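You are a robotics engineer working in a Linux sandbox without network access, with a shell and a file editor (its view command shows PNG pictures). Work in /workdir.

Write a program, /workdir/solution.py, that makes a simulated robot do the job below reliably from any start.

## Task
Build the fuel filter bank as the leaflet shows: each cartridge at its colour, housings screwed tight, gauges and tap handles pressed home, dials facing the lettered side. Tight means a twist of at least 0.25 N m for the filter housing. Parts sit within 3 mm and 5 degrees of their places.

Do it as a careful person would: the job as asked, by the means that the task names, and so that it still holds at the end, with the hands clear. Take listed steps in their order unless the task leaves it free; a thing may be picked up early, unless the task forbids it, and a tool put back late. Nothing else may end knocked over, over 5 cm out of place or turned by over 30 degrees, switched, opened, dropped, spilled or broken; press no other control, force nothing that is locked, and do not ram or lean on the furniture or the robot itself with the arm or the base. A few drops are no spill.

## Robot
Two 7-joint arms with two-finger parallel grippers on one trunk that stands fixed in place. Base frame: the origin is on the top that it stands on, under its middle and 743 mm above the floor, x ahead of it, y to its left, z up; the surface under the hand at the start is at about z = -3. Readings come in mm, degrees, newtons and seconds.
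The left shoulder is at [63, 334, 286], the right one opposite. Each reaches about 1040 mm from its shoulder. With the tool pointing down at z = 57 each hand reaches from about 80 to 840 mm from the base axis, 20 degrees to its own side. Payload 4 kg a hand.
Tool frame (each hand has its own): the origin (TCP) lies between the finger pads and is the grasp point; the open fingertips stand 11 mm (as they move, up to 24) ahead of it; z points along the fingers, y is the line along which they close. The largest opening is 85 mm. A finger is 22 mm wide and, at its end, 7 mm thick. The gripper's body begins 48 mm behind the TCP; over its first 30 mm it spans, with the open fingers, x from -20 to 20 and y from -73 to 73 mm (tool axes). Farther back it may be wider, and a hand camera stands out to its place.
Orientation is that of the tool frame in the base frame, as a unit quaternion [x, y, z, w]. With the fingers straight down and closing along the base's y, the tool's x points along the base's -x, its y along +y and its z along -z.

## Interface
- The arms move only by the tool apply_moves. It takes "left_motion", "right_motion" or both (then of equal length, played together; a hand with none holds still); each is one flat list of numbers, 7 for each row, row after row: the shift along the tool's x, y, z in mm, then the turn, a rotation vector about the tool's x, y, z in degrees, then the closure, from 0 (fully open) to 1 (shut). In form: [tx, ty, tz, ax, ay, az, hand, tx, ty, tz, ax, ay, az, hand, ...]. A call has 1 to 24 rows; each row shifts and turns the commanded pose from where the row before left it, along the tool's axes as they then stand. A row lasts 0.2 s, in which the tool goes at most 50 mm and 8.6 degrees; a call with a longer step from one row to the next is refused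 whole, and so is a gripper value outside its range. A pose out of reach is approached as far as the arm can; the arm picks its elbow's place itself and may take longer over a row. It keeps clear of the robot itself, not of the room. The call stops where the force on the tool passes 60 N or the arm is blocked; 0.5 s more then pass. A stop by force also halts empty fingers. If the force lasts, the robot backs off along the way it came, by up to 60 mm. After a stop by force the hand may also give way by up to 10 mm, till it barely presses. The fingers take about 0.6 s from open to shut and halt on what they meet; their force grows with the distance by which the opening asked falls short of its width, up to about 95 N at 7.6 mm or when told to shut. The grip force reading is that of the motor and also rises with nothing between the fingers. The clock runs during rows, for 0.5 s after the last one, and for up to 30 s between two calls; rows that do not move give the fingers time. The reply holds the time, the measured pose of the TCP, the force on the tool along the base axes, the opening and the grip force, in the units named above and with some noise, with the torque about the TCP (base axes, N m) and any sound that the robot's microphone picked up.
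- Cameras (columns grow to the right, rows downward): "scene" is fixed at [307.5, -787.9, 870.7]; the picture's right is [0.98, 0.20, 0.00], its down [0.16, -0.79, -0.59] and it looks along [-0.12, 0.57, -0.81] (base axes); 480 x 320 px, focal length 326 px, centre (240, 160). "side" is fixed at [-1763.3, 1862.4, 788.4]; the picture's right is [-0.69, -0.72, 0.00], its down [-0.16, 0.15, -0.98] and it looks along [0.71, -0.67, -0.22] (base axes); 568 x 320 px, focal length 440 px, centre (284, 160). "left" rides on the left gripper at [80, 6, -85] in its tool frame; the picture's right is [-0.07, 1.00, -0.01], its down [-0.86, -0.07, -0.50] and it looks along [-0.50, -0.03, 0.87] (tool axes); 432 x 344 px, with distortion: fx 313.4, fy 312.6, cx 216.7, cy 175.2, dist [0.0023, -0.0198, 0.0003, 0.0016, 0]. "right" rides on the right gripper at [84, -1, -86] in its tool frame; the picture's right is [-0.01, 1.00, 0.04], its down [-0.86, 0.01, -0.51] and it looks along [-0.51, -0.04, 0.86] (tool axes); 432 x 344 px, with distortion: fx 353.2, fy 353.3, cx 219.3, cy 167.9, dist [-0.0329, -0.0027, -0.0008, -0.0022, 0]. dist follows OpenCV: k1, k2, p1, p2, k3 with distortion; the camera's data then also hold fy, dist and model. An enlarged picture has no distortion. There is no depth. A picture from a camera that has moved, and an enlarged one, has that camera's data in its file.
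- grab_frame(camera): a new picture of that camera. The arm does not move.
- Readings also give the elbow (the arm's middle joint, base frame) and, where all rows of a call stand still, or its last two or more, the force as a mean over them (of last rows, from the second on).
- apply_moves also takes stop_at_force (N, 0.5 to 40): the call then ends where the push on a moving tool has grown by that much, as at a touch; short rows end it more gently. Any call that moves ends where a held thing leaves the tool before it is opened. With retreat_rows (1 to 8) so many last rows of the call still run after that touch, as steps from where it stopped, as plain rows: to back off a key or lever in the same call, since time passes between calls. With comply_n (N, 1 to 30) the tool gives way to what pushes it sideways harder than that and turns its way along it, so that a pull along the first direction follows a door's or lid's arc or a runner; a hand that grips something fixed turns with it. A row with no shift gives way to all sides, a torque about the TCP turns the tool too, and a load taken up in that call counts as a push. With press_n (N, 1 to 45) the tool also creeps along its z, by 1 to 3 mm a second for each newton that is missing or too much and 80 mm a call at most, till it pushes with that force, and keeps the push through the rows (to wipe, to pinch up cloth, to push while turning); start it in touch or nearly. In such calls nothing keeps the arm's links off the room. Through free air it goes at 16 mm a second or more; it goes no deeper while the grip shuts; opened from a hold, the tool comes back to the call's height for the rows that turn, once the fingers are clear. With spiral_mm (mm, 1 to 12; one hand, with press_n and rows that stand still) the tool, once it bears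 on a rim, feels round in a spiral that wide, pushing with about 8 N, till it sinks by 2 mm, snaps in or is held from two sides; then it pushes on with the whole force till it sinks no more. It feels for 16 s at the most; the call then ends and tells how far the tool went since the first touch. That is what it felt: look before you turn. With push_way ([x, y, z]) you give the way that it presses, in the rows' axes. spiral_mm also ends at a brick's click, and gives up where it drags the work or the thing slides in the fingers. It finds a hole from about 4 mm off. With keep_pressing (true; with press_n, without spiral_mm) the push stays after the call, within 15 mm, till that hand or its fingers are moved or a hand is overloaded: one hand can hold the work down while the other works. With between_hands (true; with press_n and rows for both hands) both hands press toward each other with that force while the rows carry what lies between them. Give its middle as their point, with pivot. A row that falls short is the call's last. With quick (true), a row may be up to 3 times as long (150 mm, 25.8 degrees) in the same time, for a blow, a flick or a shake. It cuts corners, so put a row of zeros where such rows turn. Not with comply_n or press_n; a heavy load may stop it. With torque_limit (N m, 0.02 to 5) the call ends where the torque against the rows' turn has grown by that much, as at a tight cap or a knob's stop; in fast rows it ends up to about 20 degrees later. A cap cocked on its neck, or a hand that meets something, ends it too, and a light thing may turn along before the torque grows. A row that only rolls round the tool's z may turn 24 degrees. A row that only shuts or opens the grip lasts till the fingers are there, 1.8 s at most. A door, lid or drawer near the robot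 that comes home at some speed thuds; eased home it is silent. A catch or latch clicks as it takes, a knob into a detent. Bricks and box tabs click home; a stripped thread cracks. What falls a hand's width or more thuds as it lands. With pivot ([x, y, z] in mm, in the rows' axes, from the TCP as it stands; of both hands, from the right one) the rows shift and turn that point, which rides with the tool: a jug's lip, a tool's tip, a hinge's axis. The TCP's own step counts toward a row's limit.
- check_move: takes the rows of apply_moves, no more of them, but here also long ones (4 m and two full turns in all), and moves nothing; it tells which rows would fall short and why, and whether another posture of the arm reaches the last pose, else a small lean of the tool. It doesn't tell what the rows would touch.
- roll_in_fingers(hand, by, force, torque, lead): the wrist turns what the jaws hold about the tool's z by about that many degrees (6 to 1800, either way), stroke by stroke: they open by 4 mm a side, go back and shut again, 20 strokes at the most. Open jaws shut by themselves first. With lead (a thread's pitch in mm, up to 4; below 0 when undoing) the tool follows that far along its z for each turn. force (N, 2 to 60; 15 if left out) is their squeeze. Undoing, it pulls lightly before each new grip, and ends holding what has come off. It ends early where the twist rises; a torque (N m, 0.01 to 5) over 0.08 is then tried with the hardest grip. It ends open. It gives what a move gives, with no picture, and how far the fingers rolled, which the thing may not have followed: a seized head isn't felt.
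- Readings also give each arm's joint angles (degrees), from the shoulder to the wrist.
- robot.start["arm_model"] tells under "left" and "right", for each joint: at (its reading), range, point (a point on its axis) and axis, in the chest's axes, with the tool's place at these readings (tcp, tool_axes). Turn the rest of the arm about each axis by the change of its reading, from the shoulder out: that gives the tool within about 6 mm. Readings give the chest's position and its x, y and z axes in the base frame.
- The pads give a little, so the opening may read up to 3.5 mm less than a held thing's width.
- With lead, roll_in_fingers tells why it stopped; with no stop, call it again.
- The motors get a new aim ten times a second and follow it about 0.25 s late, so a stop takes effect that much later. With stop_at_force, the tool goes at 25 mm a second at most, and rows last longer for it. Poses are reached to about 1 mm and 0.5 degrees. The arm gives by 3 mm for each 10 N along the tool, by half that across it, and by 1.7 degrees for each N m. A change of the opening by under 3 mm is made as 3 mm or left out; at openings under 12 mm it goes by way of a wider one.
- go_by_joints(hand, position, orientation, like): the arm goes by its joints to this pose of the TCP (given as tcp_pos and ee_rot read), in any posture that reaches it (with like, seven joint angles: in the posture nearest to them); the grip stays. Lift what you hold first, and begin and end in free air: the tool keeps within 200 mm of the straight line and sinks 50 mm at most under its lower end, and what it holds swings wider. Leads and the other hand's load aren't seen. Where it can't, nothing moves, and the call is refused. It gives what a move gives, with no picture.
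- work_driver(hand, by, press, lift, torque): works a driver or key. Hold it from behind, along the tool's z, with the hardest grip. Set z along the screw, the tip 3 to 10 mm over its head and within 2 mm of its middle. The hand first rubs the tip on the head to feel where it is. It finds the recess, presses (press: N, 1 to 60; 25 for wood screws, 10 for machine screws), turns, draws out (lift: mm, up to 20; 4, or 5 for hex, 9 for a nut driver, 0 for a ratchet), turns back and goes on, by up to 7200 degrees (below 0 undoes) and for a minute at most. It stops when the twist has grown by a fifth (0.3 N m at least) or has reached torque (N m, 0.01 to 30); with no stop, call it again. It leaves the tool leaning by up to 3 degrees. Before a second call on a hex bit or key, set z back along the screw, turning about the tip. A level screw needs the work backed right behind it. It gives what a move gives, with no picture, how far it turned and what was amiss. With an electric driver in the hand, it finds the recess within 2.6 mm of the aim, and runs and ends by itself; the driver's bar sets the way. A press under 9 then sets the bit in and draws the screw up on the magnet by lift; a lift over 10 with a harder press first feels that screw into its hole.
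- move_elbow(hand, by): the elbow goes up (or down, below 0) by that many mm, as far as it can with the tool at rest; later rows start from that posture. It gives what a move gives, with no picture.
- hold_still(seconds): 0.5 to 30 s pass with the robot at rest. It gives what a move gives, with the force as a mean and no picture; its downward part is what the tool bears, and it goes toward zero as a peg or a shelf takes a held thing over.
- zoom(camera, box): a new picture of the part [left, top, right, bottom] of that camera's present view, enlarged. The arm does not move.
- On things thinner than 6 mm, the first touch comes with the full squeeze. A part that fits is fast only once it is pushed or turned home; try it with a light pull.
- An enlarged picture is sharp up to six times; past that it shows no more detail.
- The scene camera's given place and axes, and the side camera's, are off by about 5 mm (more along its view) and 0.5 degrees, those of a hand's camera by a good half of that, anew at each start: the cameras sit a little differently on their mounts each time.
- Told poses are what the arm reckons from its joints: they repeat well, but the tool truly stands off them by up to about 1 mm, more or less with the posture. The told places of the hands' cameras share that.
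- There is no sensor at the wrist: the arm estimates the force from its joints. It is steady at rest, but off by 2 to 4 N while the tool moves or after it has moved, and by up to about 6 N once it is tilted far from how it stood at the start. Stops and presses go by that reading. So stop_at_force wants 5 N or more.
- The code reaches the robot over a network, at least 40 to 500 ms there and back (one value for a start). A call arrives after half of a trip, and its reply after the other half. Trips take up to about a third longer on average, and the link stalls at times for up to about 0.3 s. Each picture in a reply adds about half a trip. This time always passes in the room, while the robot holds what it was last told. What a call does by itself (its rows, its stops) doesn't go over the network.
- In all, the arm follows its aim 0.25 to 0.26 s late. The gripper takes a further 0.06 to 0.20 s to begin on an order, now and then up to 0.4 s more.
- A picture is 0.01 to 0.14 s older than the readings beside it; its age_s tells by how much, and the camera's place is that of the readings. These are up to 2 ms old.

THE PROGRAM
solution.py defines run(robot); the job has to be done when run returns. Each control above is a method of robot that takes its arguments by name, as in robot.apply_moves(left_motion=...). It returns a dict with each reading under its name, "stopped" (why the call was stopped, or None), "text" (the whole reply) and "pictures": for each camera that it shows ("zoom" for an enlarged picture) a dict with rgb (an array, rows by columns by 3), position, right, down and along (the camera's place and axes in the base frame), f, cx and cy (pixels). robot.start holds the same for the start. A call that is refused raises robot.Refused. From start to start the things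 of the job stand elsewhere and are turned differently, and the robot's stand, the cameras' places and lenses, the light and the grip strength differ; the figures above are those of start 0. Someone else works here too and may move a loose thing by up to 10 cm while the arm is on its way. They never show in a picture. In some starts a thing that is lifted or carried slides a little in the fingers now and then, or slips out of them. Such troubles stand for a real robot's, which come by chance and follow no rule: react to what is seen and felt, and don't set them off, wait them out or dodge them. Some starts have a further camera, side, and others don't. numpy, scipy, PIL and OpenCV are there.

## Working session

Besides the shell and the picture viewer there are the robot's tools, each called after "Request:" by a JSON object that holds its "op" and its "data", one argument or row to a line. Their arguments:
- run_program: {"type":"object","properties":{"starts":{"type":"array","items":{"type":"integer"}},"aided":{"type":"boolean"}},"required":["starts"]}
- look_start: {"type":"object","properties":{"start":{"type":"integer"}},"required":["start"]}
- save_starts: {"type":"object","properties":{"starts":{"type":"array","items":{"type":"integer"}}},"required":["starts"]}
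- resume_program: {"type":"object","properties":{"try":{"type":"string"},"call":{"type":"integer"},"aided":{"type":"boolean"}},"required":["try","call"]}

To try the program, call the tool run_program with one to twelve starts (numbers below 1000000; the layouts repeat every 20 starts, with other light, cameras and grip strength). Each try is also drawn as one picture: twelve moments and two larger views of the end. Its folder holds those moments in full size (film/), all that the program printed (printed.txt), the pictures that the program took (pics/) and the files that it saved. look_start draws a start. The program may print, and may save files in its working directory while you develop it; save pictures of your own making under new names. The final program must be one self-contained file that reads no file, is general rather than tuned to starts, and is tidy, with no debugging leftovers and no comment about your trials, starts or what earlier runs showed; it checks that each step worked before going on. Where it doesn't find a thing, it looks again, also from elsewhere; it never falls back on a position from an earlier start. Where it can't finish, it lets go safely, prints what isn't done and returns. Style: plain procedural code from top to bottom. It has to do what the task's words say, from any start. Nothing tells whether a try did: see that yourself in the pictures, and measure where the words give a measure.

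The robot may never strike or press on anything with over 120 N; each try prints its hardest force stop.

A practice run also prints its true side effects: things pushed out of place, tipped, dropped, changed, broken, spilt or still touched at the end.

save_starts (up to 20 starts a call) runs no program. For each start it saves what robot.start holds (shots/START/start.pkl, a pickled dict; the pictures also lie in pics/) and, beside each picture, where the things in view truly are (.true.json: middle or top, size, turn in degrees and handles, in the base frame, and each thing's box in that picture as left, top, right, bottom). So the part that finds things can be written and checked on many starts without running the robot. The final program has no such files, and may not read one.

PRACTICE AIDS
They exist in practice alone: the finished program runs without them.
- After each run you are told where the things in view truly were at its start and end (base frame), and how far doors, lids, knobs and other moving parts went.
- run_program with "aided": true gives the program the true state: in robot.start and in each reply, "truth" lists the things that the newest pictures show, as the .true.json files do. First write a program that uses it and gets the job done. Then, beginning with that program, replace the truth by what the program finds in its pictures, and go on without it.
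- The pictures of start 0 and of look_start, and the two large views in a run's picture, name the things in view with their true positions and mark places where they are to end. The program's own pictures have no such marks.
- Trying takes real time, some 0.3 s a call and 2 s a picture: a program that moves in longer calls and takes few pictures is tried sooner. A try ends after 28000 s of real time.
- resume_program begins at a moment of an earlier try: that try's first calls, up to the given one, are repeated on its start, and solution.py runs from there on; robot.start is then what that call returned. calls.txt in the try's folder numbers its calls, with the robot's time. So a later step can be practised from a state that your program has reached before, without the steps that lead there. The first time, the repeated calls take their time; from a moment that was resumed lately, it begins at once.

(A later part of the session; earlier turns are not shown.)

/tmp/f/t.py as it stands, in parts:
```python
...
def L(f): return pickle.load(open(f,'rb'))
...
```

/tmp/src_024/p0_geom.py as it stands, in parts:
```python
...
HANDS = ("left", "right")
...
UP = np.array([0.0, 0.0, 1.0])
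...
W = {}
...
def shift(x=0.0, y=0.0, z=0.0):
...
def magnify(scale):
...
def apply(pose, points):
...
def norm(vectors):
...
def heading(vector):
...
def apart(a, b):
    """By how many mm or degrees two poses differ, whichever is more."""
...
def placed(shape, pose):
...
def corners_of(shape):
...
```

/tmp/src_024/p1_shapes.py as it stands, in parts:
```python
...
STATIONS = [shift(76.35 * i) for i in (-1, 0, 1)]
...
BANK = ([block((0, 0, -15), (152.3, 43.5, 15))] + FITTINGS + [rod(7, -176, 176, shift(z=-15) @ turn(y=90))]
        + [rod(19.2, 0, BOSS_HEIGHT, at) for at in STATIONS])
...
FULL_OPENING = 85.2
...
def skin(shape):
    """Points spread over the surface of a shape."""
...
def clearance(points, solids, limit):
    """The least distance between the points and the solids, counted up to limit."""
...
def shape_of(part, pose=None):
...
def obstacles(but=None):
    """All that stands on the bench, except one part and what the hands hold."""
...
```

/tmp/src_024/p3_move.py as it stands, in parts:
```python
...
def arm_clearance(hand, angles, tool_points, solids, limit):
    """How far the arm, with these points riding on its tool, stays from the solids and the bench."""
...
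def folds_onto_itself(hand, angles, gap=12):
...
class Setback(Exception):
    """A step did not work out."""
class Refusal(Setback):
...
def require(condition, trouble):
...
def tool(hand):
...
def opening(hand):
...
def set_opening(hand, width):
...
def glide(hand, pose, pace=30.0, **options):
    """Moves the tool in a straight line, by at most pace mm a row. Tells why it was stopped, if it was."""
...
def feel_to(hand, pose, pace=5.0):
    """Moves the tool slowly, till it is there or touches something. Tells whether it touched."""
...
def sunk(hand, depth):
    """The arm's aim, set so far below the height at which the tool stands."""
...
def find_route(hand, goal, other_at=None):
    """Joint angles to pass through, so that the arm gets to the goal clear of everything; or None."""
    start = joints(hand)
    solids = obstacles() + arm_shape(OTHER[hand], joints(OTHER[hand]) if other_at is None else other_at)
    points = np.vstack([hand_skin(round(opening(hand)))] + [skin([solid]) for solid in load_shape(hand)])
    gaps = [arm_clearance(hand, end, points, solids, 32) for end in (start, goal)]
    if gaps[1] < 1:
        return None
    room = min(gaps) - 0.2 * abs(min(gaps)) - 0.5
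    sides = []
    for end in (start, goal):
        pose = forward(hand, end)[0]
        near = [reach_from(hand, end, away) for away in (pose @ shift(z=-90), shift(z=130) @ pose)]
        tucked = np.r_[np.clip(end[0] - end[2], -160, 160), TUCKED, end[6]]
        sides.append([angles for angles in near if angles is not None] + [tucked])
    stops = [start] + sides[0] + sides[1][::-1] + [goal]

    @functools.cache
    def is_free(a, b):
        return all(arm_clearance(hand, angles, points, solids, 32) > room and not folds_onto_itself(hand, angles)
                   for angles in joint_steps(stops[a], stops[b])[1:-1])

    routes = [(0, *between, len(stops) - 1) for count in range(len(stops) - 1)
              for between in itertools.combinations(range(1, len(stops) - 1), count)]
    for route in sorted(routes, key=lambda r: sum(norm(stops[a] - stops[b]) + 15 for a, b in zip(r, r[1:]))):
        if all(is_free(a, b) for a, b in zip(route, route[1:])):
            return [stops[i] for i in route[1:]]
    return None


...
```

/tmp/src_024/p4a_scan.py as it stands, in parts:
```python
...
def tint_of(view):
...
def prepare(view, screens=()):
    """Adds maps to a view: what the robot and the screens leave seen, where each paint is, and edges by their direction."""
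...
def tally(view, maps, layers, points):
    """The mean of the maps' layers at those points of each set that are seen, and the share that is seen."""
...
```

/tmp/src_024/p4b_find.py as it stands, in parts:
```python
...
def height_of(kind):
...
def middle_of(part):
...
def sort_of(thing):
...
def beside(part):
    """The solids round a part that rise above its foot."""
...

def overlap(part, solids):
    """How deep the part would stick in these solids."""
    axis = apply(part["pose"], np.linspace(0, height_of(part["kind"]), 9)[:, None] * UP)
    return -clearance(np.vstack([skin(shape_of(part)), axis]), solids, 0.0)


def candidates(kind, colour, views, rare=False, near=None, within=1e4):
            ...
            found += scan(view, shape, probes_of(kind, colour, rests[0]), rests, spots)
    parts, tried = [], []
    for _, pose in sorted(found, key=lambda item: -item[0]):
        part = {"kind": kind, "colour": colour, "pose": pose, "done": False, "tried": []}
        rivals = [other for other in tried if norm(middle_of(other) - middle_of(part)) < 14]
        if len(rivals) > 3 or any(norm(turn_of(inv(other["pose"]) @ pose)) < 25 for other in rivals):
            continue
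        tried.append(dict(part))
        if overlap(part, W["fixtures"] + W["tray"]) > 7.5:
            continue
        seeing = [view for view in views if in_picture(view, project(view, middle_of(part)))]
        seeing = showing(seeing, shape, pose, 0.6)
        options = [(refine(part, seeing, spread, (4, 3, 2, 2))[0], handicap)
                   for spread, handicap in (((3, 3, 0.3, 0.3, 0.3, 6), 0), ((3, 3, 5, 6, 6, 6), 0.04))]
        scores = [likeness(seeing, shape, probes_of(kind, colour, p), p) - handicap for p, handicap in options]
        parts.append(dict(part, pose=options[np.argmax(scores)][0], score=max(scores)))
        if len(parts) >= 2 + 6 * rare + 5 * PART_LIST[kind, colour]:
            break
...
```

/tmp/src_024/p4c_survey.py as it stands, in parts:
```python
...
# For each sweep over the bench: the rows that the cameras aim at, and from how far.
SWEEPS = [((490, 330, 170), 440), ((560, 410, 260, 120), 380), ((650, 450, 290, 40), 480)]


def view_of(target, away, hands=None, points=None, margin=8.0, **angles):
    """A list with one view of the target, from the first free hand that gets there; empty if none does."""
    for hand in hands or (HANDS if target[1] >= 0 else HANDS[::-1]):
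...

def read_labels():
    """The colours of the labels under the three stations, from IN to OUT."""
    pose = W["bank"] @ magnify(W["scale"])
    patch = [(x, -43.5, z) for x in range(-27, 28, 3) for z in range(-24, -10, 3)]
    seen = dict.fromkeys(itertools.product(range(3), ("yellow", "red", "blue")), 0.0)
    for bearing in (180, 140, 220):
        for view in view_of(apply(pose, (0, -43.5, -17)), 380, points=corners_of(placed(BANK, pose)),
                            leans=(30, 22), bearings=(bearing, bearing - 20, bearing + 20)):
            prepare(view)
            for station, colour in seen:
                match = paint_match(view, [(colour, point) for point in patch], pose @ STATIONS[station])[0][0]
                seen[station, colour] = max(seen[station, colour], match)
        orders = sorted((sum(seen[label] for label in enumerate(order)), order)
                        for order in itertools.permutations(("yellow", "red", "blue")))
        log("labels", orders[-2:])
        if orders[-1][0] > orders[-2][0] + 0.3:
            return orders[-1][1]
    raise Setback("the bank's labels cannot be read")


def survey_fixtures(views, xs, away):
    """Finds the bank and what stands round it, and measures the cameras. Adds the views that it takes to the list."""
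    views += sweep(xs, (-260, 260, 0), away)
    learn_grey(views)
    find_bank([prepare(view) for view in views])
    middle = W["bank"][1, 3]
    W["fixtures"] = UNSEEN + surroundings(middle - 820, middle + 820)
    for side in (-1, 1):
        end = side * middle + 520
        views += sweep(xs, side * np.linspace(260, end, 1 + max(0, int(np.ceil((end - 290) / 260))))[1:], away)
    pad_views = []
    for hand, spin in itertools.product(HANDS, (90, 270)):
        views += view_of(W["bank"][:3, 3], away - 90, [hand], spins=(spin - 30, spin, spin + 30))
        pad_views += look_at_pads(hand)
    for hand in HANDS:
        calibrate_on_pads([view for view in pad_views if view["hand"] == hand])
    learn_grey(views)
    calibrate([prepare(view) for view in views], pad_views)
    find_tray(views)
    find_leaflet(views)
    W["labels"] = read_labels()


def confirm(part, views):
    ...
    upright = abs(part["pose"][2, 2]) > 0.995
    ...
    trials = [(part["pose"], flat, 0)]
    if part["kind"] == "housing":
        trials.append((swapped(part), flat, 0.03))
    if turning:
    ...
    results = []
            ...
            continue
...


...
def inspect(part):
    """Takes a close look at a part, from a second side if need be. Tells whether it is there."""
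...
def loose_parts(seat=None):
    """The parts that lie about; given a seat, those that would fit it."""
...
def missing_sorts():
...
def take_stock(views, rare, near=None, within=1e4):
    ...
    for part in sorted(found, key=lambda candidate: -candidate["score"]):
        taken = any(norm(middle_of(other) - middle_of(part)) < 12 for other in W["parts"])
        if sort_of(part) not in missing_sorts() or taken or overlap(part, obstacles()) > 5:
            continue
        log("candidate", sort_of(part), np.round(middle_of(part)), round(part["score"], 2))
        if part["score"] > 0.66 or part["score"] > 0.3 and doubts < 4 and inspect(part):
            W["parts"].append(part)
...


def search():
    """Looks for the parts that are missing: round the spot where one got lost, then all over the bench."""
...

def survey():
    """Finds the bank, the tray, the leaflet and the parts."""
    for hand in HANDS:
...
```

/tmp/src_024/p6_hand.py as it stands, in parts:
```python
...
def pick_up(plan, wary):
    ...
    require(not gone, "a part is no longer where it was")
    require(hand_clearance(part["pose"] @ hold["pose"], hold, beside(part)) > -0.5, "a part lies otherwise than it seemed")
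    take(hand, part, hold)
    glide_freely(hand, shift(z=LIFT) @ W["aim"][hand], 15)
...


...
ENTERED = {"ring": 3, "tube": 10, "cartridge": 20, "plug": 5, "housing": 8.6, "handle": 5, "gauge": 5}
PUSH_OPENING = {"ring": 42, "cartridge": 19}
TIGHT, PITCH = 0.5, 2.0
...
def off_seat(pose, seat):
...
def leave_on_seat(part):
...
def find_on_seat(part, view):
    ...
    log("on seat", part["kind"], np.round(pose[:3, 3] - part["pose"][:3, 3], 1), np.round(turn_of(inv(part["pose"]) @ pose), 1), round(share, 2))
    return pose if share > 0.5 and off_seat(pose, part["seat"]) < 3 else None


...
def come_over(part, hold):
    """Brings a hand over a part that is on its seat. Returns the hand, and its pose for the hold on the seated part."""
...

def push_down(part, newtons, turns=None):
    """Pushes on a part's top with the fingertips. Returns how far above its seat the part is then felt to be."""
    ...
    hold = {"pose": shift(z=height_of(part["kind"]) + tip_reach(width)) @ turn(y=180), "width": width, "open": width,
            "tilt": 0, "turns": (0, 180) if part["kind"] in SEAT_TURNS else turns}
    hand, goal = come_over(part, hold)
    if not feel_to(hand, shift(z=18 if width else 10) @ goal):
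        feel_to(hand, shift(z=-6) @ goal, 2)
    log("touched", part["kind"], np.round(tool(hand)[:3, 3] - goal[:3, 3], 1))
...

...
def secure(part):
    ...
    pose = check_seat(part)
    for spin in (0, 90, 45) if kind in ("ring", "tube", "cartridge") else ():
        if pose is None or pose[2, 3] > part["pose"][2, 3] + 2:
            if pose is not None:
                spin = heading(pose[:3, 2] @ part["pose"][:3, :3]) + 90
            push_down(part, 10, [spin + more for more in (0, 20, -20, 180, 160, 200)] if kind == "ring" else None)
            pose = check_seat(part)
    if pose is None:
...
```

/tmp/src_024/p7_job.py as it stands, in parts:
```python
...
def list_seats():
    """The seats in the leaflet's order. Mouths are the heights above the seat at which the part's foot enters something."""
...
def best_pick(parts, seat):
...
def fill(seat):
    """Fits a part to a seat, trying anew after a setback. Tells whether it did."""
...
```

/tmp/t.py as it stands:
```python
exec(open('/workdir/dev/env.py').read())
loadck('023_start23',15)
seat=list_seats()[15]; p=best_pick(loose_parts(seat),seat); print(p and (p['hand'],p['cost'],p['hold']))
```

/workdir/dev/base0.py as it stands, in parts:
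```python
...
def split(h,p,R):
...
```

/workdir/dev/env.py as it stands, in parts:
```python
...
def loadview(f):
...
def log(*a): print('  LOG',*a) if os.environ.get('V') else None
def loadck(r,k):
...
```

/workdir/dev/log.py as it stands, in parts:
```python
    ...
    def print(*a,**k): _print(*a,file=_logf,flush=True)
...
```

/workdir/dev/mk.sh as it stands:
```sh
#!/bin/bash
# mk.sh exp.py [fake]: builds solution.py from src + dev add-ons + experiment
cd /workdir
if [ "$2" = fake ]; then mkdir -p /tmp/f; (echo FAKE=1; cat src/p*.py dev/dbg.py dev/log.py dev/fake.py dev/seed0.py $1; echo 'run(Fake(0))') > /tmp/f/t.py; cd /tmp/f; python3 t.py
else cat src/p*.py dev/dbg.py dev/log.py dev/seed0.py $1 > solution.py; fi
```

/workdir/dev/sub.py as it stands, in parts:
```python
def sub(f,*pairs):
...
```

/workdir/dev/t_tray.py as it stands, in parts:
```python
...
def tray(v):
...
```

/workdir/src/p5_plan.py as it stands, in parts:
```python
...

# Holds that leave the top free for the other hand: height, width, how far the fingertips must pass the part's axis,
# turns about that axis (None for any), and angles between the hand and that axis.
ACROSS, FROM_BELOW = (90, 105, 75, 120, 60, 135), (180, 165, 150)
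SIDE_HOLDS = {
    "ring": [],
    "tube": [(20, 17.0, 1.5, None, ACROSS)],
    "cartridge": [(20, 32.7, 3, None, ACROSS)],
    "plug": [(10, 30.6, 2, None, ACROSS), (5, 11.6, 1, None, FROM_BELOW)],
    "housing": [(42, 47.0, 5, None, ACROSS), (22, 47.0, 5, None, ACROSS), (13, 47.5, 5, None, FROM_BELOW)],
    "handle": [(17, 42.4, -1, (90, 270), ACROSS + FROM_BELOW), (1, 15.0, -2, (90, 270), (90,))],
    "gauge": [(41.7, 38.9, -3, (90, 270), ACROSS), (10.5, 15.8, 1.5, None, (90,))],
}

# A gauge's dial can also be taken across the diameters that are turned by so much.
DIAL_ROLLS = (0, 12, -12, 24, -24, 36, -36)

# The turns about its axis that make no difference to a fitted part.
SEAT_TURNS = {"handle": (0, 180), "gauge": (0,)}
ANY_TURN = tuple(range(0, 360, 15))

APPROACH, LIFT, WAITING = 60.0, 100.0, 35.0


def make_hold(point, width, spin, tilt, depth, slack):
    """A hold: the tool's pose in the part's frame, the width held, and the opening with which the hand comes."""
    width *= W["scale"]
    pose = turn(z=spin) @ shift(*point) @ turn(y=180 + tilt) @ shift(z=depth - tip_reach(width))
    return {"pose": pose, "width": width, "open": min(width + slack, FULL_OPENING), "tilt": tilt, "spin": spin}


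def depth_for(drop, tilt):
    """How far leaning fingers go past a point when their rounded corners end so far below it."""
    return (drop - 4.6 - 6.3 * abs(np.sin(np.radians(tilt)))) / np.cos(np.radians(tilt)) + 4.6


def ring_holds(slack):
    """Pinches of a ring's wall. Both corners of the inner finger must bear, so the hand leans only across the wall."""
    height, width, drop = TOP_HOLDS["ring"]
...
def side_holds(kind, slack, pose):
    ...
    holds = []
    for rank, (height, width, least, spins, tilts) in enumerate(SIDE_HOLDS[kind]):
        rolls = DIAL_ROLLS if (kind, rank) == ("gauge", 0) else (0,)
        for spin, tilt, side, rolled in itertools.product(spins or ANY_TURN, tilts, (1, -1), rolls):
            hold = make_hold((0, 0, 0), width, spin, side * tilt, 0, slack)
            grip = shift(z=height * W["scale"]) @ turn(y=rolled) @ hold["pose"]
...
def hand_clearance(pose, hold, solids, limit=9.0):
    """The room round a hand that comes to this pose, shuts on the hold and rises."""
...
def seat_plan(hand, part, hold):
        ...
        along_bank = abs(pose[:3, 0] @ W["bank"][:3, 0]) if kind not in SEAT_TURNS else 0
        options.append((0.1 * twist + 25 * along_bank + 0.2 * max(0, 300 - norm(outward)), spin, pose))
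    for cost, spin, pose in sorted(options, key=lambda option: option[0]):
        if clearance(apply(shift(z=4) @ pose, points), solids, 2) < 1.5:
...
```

```bash
cd /workdir && cat > /tmp/e.py <<'E'
exec(open('/workdir/dev/sub.py').read())
sub('src/p3_move.py',
'''    def is_free(a, b):
        return all(arm_clearance(hand, angles, points, solids, 32) > room and not folds_onto_itself(hand, angles)
''','''    def is_free(a, b, gap):
        return all(arm_clearance(hand, angles, points, solids, 32) > gap and not folds_onto_itself(hand, angles)
''',
'''    for route in sorted(routes, key=lambda r: sum(norm(stops[a] - stops[b]) + 15 for a, b in zip(r, r[1:]))):
        if all(is_free(a, b) for a, b in zip(route, route[1:])):
''','''    routes.sort(key=lambda route: sum(norm(stops[a] - stops[b]) + 15 for a, b in zip(route, route[1:])))
    for gap, route in itertools.product((room, min(room, 12)), routes):
        if all(is_free(a, b, gap) for a, b in zip(route, route[1:])):
''')
sub('src/p5_plan.py',
'''# Holds that leave the top free for the other hand: height, width, how far the fingertips must pass the part's axis,
# turns about that axis (None for any), and angles between the hand and that axis.
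ACROSS, FROM_BELOW = (90, 105, 75, 120, 60, 135), (180, 165, 150)
SIDE_HOLDS = {
    "ring": [],
    "tube": [(20, 17.0, 1.5, None, ACROSS)],
    "cartridge": [(20, 32.7, 3, None, ACROSS)],
    "plug": [(10, 30.6, 2, None, ACROSS), (5, 11.6, 1, None, FROM_BELOW)],
    "housing": [(42, 47.0, 5, None, ACROSS), (22, 47.0, 5, None, ACROSS), (13, 47.5, 5, None, FROM_BELOW)],
    "handle": [(17, 42.4, -1, (90, 270), ACROSS + FROM_BELOW), (1, 15.0, -2, (90, 270), (90,))],
    "gauge": [(41.7, 38.9, -3, (90, 270), ACROSS), (10.5, 15.8, 1.5, None, (90,))],
}

# A gauge's dial can also be taken across the diameters that are turned by so much.
DIAL_ROLLS = (0, 12, -12, 24, -24, 36, -36)

# The turns about its axis that make no difference to a fitted part.
SEAT_TURNS = {"handle": (0, 180), "gauge": (0,)}
ANY_TURN = tuple(range(0, 360, 15))
''','''# The turns about its axis that make no difference to a fitted part.
SEAT_TURNS = {"handle": (0, 180), "gauge": (0,)}
ANY_TURN = tuple(range(0, 360, 15))

# Holds for handing a part over or moving it, the best first: height, width, how far the fingertips must pass the
# part's axis, turns about that axis, angles between the hand and that axis, and turns of the hold about the part's y.
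ACROSS, FROM_ABOVE, FROM_BELOW = (90, 105, 75, 120, 60, 135), (0, 15, 30), (180, 165, 150)
ALONG_X, ALONG_Y, SQUARE, END_TO_END = (90, 270), (0, 180), (0,), (90,)
SIDE_HOLDS = {
    "ring": [],
    "tube": [(20, 17.0, 1.5, ANY_TURN, ACROSS, SQUARE), (32.7, 65.5, 3, ALONG_X, ACROSS, END_TO_END)],
    "cartridge": [(20, 32.7, 3, ANY_TURN, ACROSS, SQUARE), (32.7, 65.5, 5, ALONG_X, ACROSS, END_TO_END)],
    "plug": [(10, 30.6, 2, ANY_TURN, ACROSS, SQUARE), (5, 11.6, 1, ANY_TURN, FROM_BELOW, SQUARE)],
    "housing": [(42, 47.0, 5, ANY_TURN, ACROSS, SQUARE), (22, 47.0, 5, ANY_TURN, ACROSS, SQUARE),
                (13, 47.5, 5, ANY_TURN, FROM_BELOW, SQUARE)],
    "handle": [(17, 42.4, -1, ALONG_X, ACROSS + FROM_BELOW + FROM_ABOVE, SQUARE), (1, 15.0, -2, ALONG_X, (90,), SQUARE),
               (12.5, 25.1, 2, ALONG_X, ACROSS, END_TO_END), (5, 15.0, 2, ALONG_Y, FROM_BELOW, SQUARE)],
    "gauge": [(41.7, 38.9, -3, ALONG_X, ACROSS, (0, 12, -12, 24, -24, 36, -36)),
              (10.5, 15.8, 1.5, ANY_TURN, (90,), SQUARE), (30.6, 61.1, 2, ALONG_X, ACROSS, END_TO_END)],
}
''',
'''    for rank, (height, width, least, spins, tilts) in enumerate(SIDE_HOLDS[kind]):
        rolls = DIAL_ROLLS if (kind, rank) == ("gauge", 0) else (0,)
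        for spin, tilt, side, rolled in itertools.product(spins or ANY_TURN, tilts, (1, -1), rolls):
''','''    for rank, (height, width, least, spins, tilts, rolls) in enumerate(SIDE_HOLDS[kind]):
        for spin, tilt, side, rolled in itertools.product(spins, tilts, (1, -1), rolls):
''',
'''        options.append((0.1 * twist + 25 * along_bank + 0.2 * max(0, 300 - norm(outward)), spin, pose))
''','''        unwanted = abs((spin - hold.get("best_turn", spin) + 90) % 180 - 90)
        options.append((0.1 * twist + 25 * along_bank + 3 * unwanted + 0.2 * max(0, 300 - norm(outward)), spin, pose))
''')
sub('src/p6_hand.py',
'''    require(hand_clearance(part["pose"] @ hold["pose"], hold, beside(part)) > -0.5, "a part lies otherwise than it seemed")
''','''    gap = hand_clearance(part["pose"] @ hold["pose"], hold, beside(part))
    require(gap > -0.5 and apart(part["pose"], plan["pose"]) < 15, "a part lies otherwise than it seemed")
''',
'PUSH_OPENING = {"ring": 42, "cartridge": 19}','PUSH_OPENING = {"ring": 41, "cartridge": 19}',
'''def push_down(part, newtons, turns=None):''','''def wipe_boss(hand, goal, width):
    """Wipes the fingertips outward over the top of a boss, which draws a ring off its rim."""
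    set_opening(hand, width - 12)
    feel_to(hand, goal, 2)
    log("wipe", np.round(tool(hand)[:3, 3] - goal[:3, 3], 1))
    glide(hand, sunk(hand, 2.2))
    set_opening(hand, width)


def push_down(part, newtons, **wishes):''',
'''            "tilt": 0, "turns": (0, 180) if part["kind"] in SEAT_TURNS else turns}
    hand, goal = come_over(part, hold)
    if not feel_to(hand, shift(z=18 if width else 10) @ goal):
''','''            "tilt": 0, "turns": (0, 180) if part["kind"] in SEAT_TURNS else ANY_TURN, **wishes}
    hand, goal = come_over(part, hold)
    if not feel_to(hand, shift(z=22 if width else 10) @ goal):
        if part["kind"] == "ring":
            wipe_boss(hand, goal, width)
''',
'''    for spin in (0, 90, 45) if kind in ("ring", "tube", "cartridge") else ():
        if pose is None or pose[2, 3] > part["pose"][2, 3] + 2:
            if pose is not None:
                spin = heading(pose[:3, 2] @ part["pose"][:3, :3]) + 90
            push_down(part, 10, [spin + more for more in (0, 20, -20, 180, 160, 200)] if kind == "ring" else None)
''','''    for spin in (0, 90, 45, 135) if kind in ("ring", "tube", "cartridge") else ():
        if pose is None or pose[2, 3] > part["pose"][2, 3] + 2:
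            if pose is not None and kind == "ring":
                spin = heading(pose[:3, 2] @ part["pose"][:3, :3]) + 90
            push_down(part, 10, best_turn=spin)
''',
'''    return pose if share > 0.5 and off_seat(pose, part["seat"]) < 3 else None''',
'''    return pose if share > 0.55 and off_seat(pose, part["seat"]) < 4 else None''')
sub('src/p4c_survey.py',
'''    if part["kind"] == "housing":
        trials.append''','''    if part["kind"] in ("plug", "housing"):
        trials.append''',
'''        taken = any(norm(middle_of(other) - middle_of(part)) < 12 for other in W["parts"])
        if sort_of(part) not in missing_sorts() or taken or overlap(part, obstacles()) > 5:
            continue
''','''        taken = any(norm(middle_of(other) - middle_of(part)) < 12 for other in W["parts"])
        if sort_of(part) not in missing_sorts() or taken or not has_room(part):
            continue
''',
'''doubts < 4 and inspect(part):''','''doubts < 4 and inspect(part) and has_room(part):''')
sub('src/p4b_find.py',
'''def overlap(part, solids):
    """How deep the part would stick in these solids."""
    axis = apply(part["pose"], np.linspace(0, height_of(part["kind"]), 9)[:, None] * UP)
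    return -clearance(np.vstack([skin(shape_of(part)), axis]), solids, 0.0)
''','''def has_room(part):
    """Whether the part would not stick in the bench or in any other thing; a tube may stand on a peg of the tray."""
    axis = apply(part["pose"], np.linspace(0, height_of(part["kind"]), 9)[:, None] * UP)
    points = np.vstack([skin(shape_of(part)), axis])
    solids = [solid for solid in obstacles() if all(solid is not peg for peg in W["tray"][6:9])]
    return clearance(points, solids, 0.0) > -5 and corners_of(shape_of(part))[:, 2].min() > W["bench"] - 4
''',
'''        if overlap(part, W["fixtures"] + W["tray"]) > 7.5:
''','''        if not has_room(part):
''')
E
python /tmp/e.py; grep -n "overlap" src/*.py
cat > /tmp/a.py <<'E'
exec(open('/workdir/dev/env.py').read())
import re
HUES={"yellow":(0.1,-1),"red":(1,0.1),"blue":(-0.6,0.8)}
for d in sorted(glob.glob('/workdir/runs/02[234]_start*')):
    r=d.split('/')[-1]
    if not os.path.exists(d+'/ck_0.pkl'): continue
    loadck(r,0)
    t=open(d+'/log.txt').read().split('\n')
    pose = W["bank"] @ magnify(W["scale"])
    patch = np.array([(x, -43.5, z) for x in range(-27, 28, 3) for z in range(-24, -10, 3)])
    for i,l in enumerate(t):
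        if 'LOG labels' in l:
            n=int(re.search(r'#(\d+)',t[i-1]).group(1))+1
            v=prepare(loadview(f'{d}/views/{n:04d}.pkl'),[s for p in W['parts'] for s in shape_of(p)])
            tint=np.moveaxis(tint_of(v)[...,:2]-W['grey'][v['hand']],-1,0)
            res=[tally(v,tint,np.array([[0],[1]]),apply(pose@at,patch)) for at in STATIONS]
            orders=sorted((sum(tn@HUES[c]*s for (tn,s),c in zip(res,o)),o) for o in itertools.permutations(HUES))
            print(r,' '.join(f'{a[0]:.2f},{a[1]:.2f}({s:.1f})' for a,s in res),orders[-1][1],round(orders[-1][0]-orders[-2][0],2))
E
python /tmp/a.py
```

```text
022_start21 0.32,-1.51(1.0) 0.56,-0.01(1.0) -0.25,0.24(1.0) ('yellow', 'red', 'blue') 1.46
022_start28 0.43,-0.98(1.0) 0.64,0.09(1.0) -0.15,0.14(1.0) ('yellow', 'red', 'blue') 1.3
022_start32 0.10,-1.66(1.0) 0.42,-0.29(1.0) -0.01,0.36(1.0) ('yellow', 'red', 'blue') 1.13
023_start21 0.32,-1.51(1.0) 0.55,-0.01(1.0) -0.25,0.25(1.0) ('yellow', 'red', 'blue') 1.45
023_start23 0.47,-1.37(1.0) 0.71,0.16(1.0) -0.25,0.26(1.0) ('yellow', 'red', 'blue') 1.62
023_start25 0.22,-0.59(1.0) 0.43,0.11(1.0) -0.29,0.19(1.0) ('yellow', 'red', 'blue') 0.95
023_start26 0.31,-1.11(1.0) 0.57,-0.10(1.0) -0.10,0.19(1.0) ('yellow', 'red', 'blue') 1.29
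023_start27 0.03,-1.09(1.0) 0.27,-0.31(1.0) -0.21,0.17(1.0) ('yellow', 'red', 'blue') 1.07
023_start29 0.43,-1.29(1.0) 0.64,0.09(1.0) -0.18,0.34(1.0) ('yellow', 'red', 'blue') 1.5
023_start30 0.16,-1.56(1.0) 0.48,-0.35(1.0) -0.18,0.27(1.0) ('yellow', 'red', 'blue') 1.49
024_start23 0.47,-1.32(1.0) 0.70,0.16(1.0) -0.26,0.26(1.0) ('yellow', 'red', 'blue') 1.61
024_start27 0.00,-1.03(1.0) 0.25,-0.29(1.0) -0.23,0.19(1.0) ('yellow', 'red', 'blue') 1.04
024_start29 0.42,-1.26(1.0) 0.66,0.09(1.0) -0.18,0.34(1.0) ('yellow', 'red', 'blue') 1.52Traceback (most recent call last):
  File "/tmp/a.py", line 13, in <module>
    n=int(re.search(r'#(\d+)',t[i-1]).group(1))+1
          ^^^^^^^^^^^^^^^^^^^^^^^^^^^^^^^^^
AttributeError: 'NoneType' object has no attribute 'group'
```

```bash
cd /workdir && sed -i "s/n=int(re.search(r'#(\\\\d+)',t\[i-1\]).group(1))+1/m=re.search(r'#(\\\\d+)',t[i-1])\n            if not m: print(r,'noview'); continue\n            n=int(m.group(1))+1/; s/02\[234\]_start\*/024_start3*/" /tmp/a.py && python /tmp/a.py; ls shots | tr '\n' ' '; python - <<'E'
import json,glob
for d in sorted(glob.glob('/workdir/shots/*'),key=lambda s:int(s.split('/')[-1])):
    T={}
    for f in glob.glob(d+'/pics/*.true.json'):
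        j=json.load(open(f))
        for t in (j if isinstance(j,list) else j.get('things',[])): T[t['name']+str([round(x) for x in t.get('centre',t.get('middle',[0]))])]=t
    print(d.split('/')[-1],' '.join(k.replace(' ','')[-22:] for k in sorted(T) if 'plug' in k or 'gauge' in k))
E
```

```text
024_start31 noview
024_start31 0.11,-1.49(1.0) 0.42,-0.37(1.0) -0.18,0.28(1.0) ('yellow', 'red', 'blue') 1.43
024_start33 0.26,-0.91(1.0) 0.51,0.04(1.0) -0.20,0.28(1.0) ('yellow', 'red', 'blue') 1.27
024_start34 0.17,-0.85(0.3) 0.41,-0.13(1.0) -0.17,0.22(1.0) ('yellow', 'red', 'blue') 0.45
024_start34 0.19,-0.87(0.4) 0.38,-0.10(1.0) -0.17,0.22(1.0) ('yellow', 'red', 'blue') 0.53
024_start34 0.14,-0.83(0.6) 0.40,-0.12(1.0) -0.20,0.23(1.0) ('yellow', 'red', 'blue') 0.68
024_start34 0.14,-0.83(0.6) 0.39,-0.12(1.0) -0.20,0.23(1.0) ('yellow', 'red', 'blue') 0.68
024_start35 0.22,-1.59(1.0) 0.49,-0.17(1.0) 0.01,0.34(1.0) ('yellow', 'red', 'blue') 1.12
024_start36 0.42,-0.52(1.0) 0.57,0.22(1.0) -0.02,0.27(1.0) ('yellow', 'red', 'blue') 0.95
024_start36 0.43,-0.54(1.0) 0.54,0.23(1.0) -0.02,0.27(1.0) ('yellow', 'red', 'blue') 0.94
024_start36 0.40,-0.46(1.0) 0.56,0.23(1.0) -0.04,0.29(1.0) ('yellow', 'red', 'blue') 0.9
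024_start36 0.41,-0.51(1.0) 0.58,0.22(1.0) -0.02,0.27(1.0) ('yellow', 'red', 'blue') 0.95
024_start37 0.38,-0.52(1.0) 0.58,0.26(1.0) -0.17,0.14(1.0) ('yellow', 'red', 'blue') 1.02
0 1 10 11 12 13 14 15 16 17 18 19 2 3 4 5 6 7 8 9 0 endplug[220,-141,10] endplug[360,-161,10] endplug[475,-514,10] suregauge[305,-328,16]
1 endplug[160,-310,7] endplug[334,-298,7] endplug[429,-295,7] suregauge[453,-478,10]
2 endplug[212,-385,6] endplug[349,-399,13] endplug[569,-506,6] ssuregauge[455,-417,3]
3 endplug[132,-145,5] endplug[225,-241,5] endplug[398,-76,5] suregauge[337,-394,11]
4 endplug[210,-451,4] endplug[430,-13,4] endplug[432,-387,4] ssuregauge[473,-250,1]
5 endplug[125,-268,10] endplug[296,-393,19] endplug[329,-199,10] suregauge[270,-281,16]
6 endplug[439,-190,8] endplug[471,146,8] endplug[521,21,8] essuregauge[207,-3,15]
7 endplug[158,-254,14] endplug[209,-106,14] endplug[410,-165,14] suregauge[560,-278,10]
8 endplug[283,-418,9] endplug[446,-39,9] endplug[458,-442,9] ssuregauge[513,-307,5]
9 endplug[124,-139,5] endplug[185,-129,5] endplug[327,-185,5] ssuregauge[408,-210,2]
10 endplug[355,-265,23] endplug[400,130,13] endplug[428,-7,13] suregauge[423,-163,16]
11 endplug[223,-538,7] endplug[327,-302,7] endplug[428,-832,7] ssuregauge[490,-654,3]
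12 endplug[187,-306,12] endplug[191,-212,12] endplug[467,-246,12] suregauge[425,-284,19]
13 endplug[136,-180,6] endplug[178,-25,6] suregauge[359,-317,12]
14 endplug[156,-351,6] endplug[368,-151,6] endplug[497,-327,16] ssuregauge[554,-362,2]
15 endplug[208,-353,19] endplug[354,-549,19] endplug[513,-378,9] ssuregauge[483,-285,5]
16 endplug[180,-65,5] endplug[221,-157,5] endplug[428,-172,5] suregauge[345,-384,11]
17 endplug[142,-431,6] endplug[205,-577,6] endplug[321,-396,16] ssuregauge[455,-422,8]
18 endplug[168,-306,4] endplug[211,-216,4] endplug[362,-186,4] ssuregauge[449,-434,1]
19 endplug[144,182,7] endplug[340,333,7] essuregauge[323,17,14]
```

```bash
cd /workdir && cat > /tmp/e.py <<'E'
exec(open('/workdir/dev/sub.py').read())
s=open('src/p4c_survey.py').read()
a=s.index('def read_labels():'); b=s.index('def survey_fixtures')
s=s[:a]+s[b:]
s=s.replace('''    W["labels"] = read_labels()
''','')
s=s.replace('''def survey():
    """Finds the bank, the tray, the leaflet and the parts."""''','''def read_labels():
    """The colours of the labels under the three stations, from IN to OUT."""
    pose = W["bank"] @ magnify(W["scale"])
    patch = [(x, -43.5, z) for x in range(-27, 28, 3) for z in range(-24, -10, 3)]
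    votes = dict.fromkeys(itertools.permutations(LABEL_HUES), 0.0)
    for lean, bearing in itertools.product((30, 18), (180, 140, 220)):
        for view in view_of(apply(pose, (0, -43.5, -17)), 380, points=corners_of(placed(BANK, pose)),
                            leans=(lean, 22), bearings=(bearing, bearing - 20, bearing + 20)):
            prepare(view, [solid for part in W["parts"] for solid in shape_of(part)])
            hues = np.moveaxis(tint_of(view)[..., :2] - W["grey"][view["hand"]], -1, 0)
            labels = [tally(view, hues, [[0], [1]], apply(pose @ station, patch)) for station in STATIONS]
            for order in votes:
                votes[order] += sum(seen * hue @ LABEL_HUES[colour] for (hue, seen), colour in zip(labels, order))
        second, first = sorted(votes, key=votes.get)[-2:]
        log("labels", first, votes[first] - votes[second])
        if votes[first] > votes[second] + 0.6:
            return first
    raise Setback("the bank's labels cannot be read")


def survey():
    """Finds the bank, the tray, the leaflet and the parts, and reads the bank's labels."""''')
s=s.rstrip('\n')+'\n    W["labels"] = read_labels()\n'
s=s.replace('''((650, 450, 290, 40), 480)]
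''','''((650, 450, 290, 40), 480)]

# The way in which each label's log(red / green) and log(blue / green) differ from grey.
LABEL_HUES = {"yellow": (0.1, -1), "red": (1, 0.1), "blue": (-0.6, 0.8)}
''')
open('src/p4c_survey.py','w').write(s)
E
python /tmp/e.py; tail -5 src/p4c_survey.py; head -3 src/p5_plan.py
cat > /tmp/a.py <<'E'
exec(open('/workdir/dev/env.py').read())
for r,k in [('024_start33',16),('024_start36',11),('024_start35',0)]:
    loadck(r,k)
    for part in loose_parts():
        if part['kind'] in ('handle',):
            seat=[s for s in list_seats() if sort_of(s)==sort_of(part)][0]
            t=time.time()
            for st in (seat,None):
                p=best_pick([part],st)
                print(r,sort_of(part),np.round(middle_of(part)),bool(st),p and (p['hand'],round(p['cost']),{k:round(v,1) for k,v in p['hold'].items() if k!='pose'}),round(time.time()-t))
E
python /tmp/a.py; (python dev/t_mc.py 024_start31 15,17 60 &  S=1 RARE=1 python dev/t_mc.py 024_start31 15,17,5,8 25; wait)
```

```text
    bank, middle = placed(scaled(BANK, W["scale"]), W["bank"]), W["bank"][1, 3]
    W.update(bank_tops=bank[:2], fixtures=bank + W["leaflet"] + surroundings(middle - 820, middle + 820))
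    take_stock(views, rare=False)
    search()
    W["labels"] = read_labels()
# ---------------------------------------------------------------- choosing how to hold a part

# How each kind is held while it is fitted: the height of the grip on the part, the width there, and how far
024_start33 ('handle', 'green') [150. 261.   0.] True None 0
024_start33 ('handle', 'green') [150. 261.   0.] False ('right', 200, {'width': np.float64(25.3), 'open': np.float64(41.3), 'tilt': 75, 'spin': 90, 'top': 0, 'rank': 5.0}) 0
024_start36 ('handle', 'red') [192. 263.  -1.] True ('right', 142, {'width': np.float64(43.9), 'open': np.float64(50.9), 'tilt': 90, 'spin': 90, 'top': 0, 'rank': 0.0}) 1
024_start36 ('handle', 'red') [192. 263.  -1.] False ('right', 112, {'width': np.float64(43.9), 'open': np.float64(50.9), 'tilt': 90, 'spin': 90, 'top': 0, 'rank': 0.0}) 1
024_start36 ('handle', 'green') [138. 268.  -1.] True None 1
024_start36 ('handle', 'green') [138. 268.  -1.] False ('right', 100, {'width': np.float64(43.9), 'open': np.float64(59.9), 'tilt': 75, 'spin': 90, 'top': 0, 'rank': 0.0}) 1
024_start35 ('handle', 'red') [146. 299.   4.] True None 0
024_start35 ('handle', 'red') [146. 299.   4.] False ('right', 241, {'width': np.float64(27.9), 'open': np.float64(43.9), 'tilt': -120, 'spin': 270, 'top': 0, 'rank': 5.0}) 1
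024_start35 ('handle', 'green') [158. 106.   4.] True ('right', 110, {'width': np.float64(47.2), 'open': np.float64(63.2), 'tilt': 90, 'spin': 90, 'top': 0, 'rank': 0.0}) 1
024_start35 ('handle', 'green') [158. 106.   4.] False ('right', 85, {'width': np.float64(47.2), 'open': np.float64(63.2), 'tilt': 90, 'spin': 90, 'top': 0, 'rank': 0.0}) 1
  NONE handle 3 [474. -71.   0.] -145 gap 37 col 488
handle [0.96 0.96] 7
  NONE gauge 2 [506. -99.   0.] -143 gap 14 col 502
  NONE handle 1 [ 162. -438.    0.] -90 gap 23 col 148
handle [0.92 0.98] 31
  NONE gauge 3 [ 136. -460.    0.] 0 gap 60 col 150
gauge [0.88 0.92] 24
tube [0.92 1.  ] 29
gauge [1. 1.] 84
cartridge [0.88 1.  ] 126
```

```bash
cd /workdir && cat > dev/e8.py <<'E'
def run(robot):
    d,k='024_start35',0
    W.update(L(f'/workdir/runs/{d}/ck_{k}.pkl')); st=L(f'/workdir/runs/{d}/start.pkl')
    W.update(robot=robot,now={**st,**robot.start}); robot.start=st
    W['aim']={h:tool(h) for h in HANDS}; W['closure']={h:1-opening(h)/FULL_OPENING for h in HANDS}
    seat=list_seats()[0]; part=min(loose_parts(seat),key=lambda p:norm(middle_of(p)-(273,-528,16))); part['seat']=seat; leave_on_seat(part)
    print(fill(seat))
    _print(''.join(l for l in open('log.txt') if 'LOG' in l or l.startswith('Setb')))
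E
bash dev/mk.sh dev/e8.py
```

```text
(no output)
```

Request:
{"op": "resume_program", "data": {
  "try": "024_start35",
  "call": 138
}}

```text
start 35: the program ran to its end; ended at 394 s after 27 calls; force stops 0; side effects: none; picture: runs/025_start35/film.png
truly, at the start (base frame, mm): seal ring middle [233.0, -377.0, 16.0], turned 103.0 degrees; core tube middle [440.0, -327.0, 41.0], turned -21.0 degrees; coarse cartridge middle [305.0, 131.0, 31.0], turned 57.0 degrees; end plug middle [354.0, -549.0, 19.0], turned -177.0 degrees; seal ring middle [252.0, -455.0, 16.0], turned -63.0 degrees; core tube middle [446.0, -382.0, 41.0], turned -92.0 degrees; medium cartridge middle [410.0, 211.0, 31.0], turned 178.0 degrees; end plug middle [208.0, -353.0, 19.0], turned 97.0 degrees; seal ring middle [272.0, -527.0, 16.0], turned 99.0 degrees; core tube middle [461.0, -482.0, 41.0], turned -92.0 degrees; fine cartridge middle [284.0, 208.0, 31.0], turned 72.0 degrees; end plug middle [513.0, -378.0, 9.0], turned 34.0 degrees; filter housing middle [467.0, 371.0, 21.0], turned -115.0 degrees; filter housing middle [590.0, 249.0, 21.0], turned 155.0 degrees; filter housing middle [411.0, 84.0, 21.0], turned -131.0 degrees; pressure gauge middle [481.0, -284.0, 5.0], turned 59.0 degrees
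truly, at the end (base frame, mm): seal ring middle [233.0, -377.0, 16.0], turned 103.0 degrees; core tube middle [440.0, -327.0, 41.0], turned -21.0 degrees; coarse cartridge middle [305.0, 131.0, 31.0], turned 57.0 degrees; end plug middle [354.0, -549.0, 19.0], turned -177.0 degrees; seal ring middle [252.0, -455.0, 16.0], turned -63.0 degrees; core tube middle [446.0, -382.0, 41.0], turned -92.0 degrees; medium cartridge middle [410.0, 211.0, 31.0], turned 178.0 degrees; end plug middle [208.0, -353.0, 19.0], turned 97.0 degrees; seal ring middle [282.0, 3.0, 34.0], turned -45.0 degrees; core tube middle [461.0, -482.0, 41.0], turned -92.0 degrees; fine cartridge middle [284.0, 208.0, 31.0], turned 72.0 degrees; end plug middle [513.0, -378.0, 9.0], turned 34.0 degrees; filter housing middle [467.0, 371.0, 21.0], turned -115.0 degrees; filter housing middle [590.0, 249.0, 21.0], turned 155.0 degrees; filter housing middle [411.0, 84.0, 21.0], turned -131.0 degrees; pressure gauge middle [481.0, -284.0, 5.0], turned 59.0 degrees
  LOG on seat ring [-0.1  1.  10.1] [  4.1 -12.7   0.5] 0.45
  LOG on seat ring [ 0.3 -0.3 11.2] [-1.4  2.7  0.1] 0.39
  LOG on seat ring [ 2.2 -1.6  8.4] [-14.2  19.5   0.2] 0.89
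  LOG wipe [ 0.1 -0.  17.3]
  LOG touched ring [ 0.  -0.1 -0.5]
  LOG felt ring [ 0.3 -0.5 -0.7]
  LOG on seat ring [-0.  -0.2  0.2] [ 1.7  0.7 -0. ] 0.94
```

```bash
cd /workdir && bash dev/mk.sh dev/e7.py && rm -rf /tmp/src_026 && cp -r src /tmp/src_026 && df -h . | tail -1 && du -sh runs
```

```text
/dev/vda        252G  6.2G   76G   8% /
4.4G	runs
```

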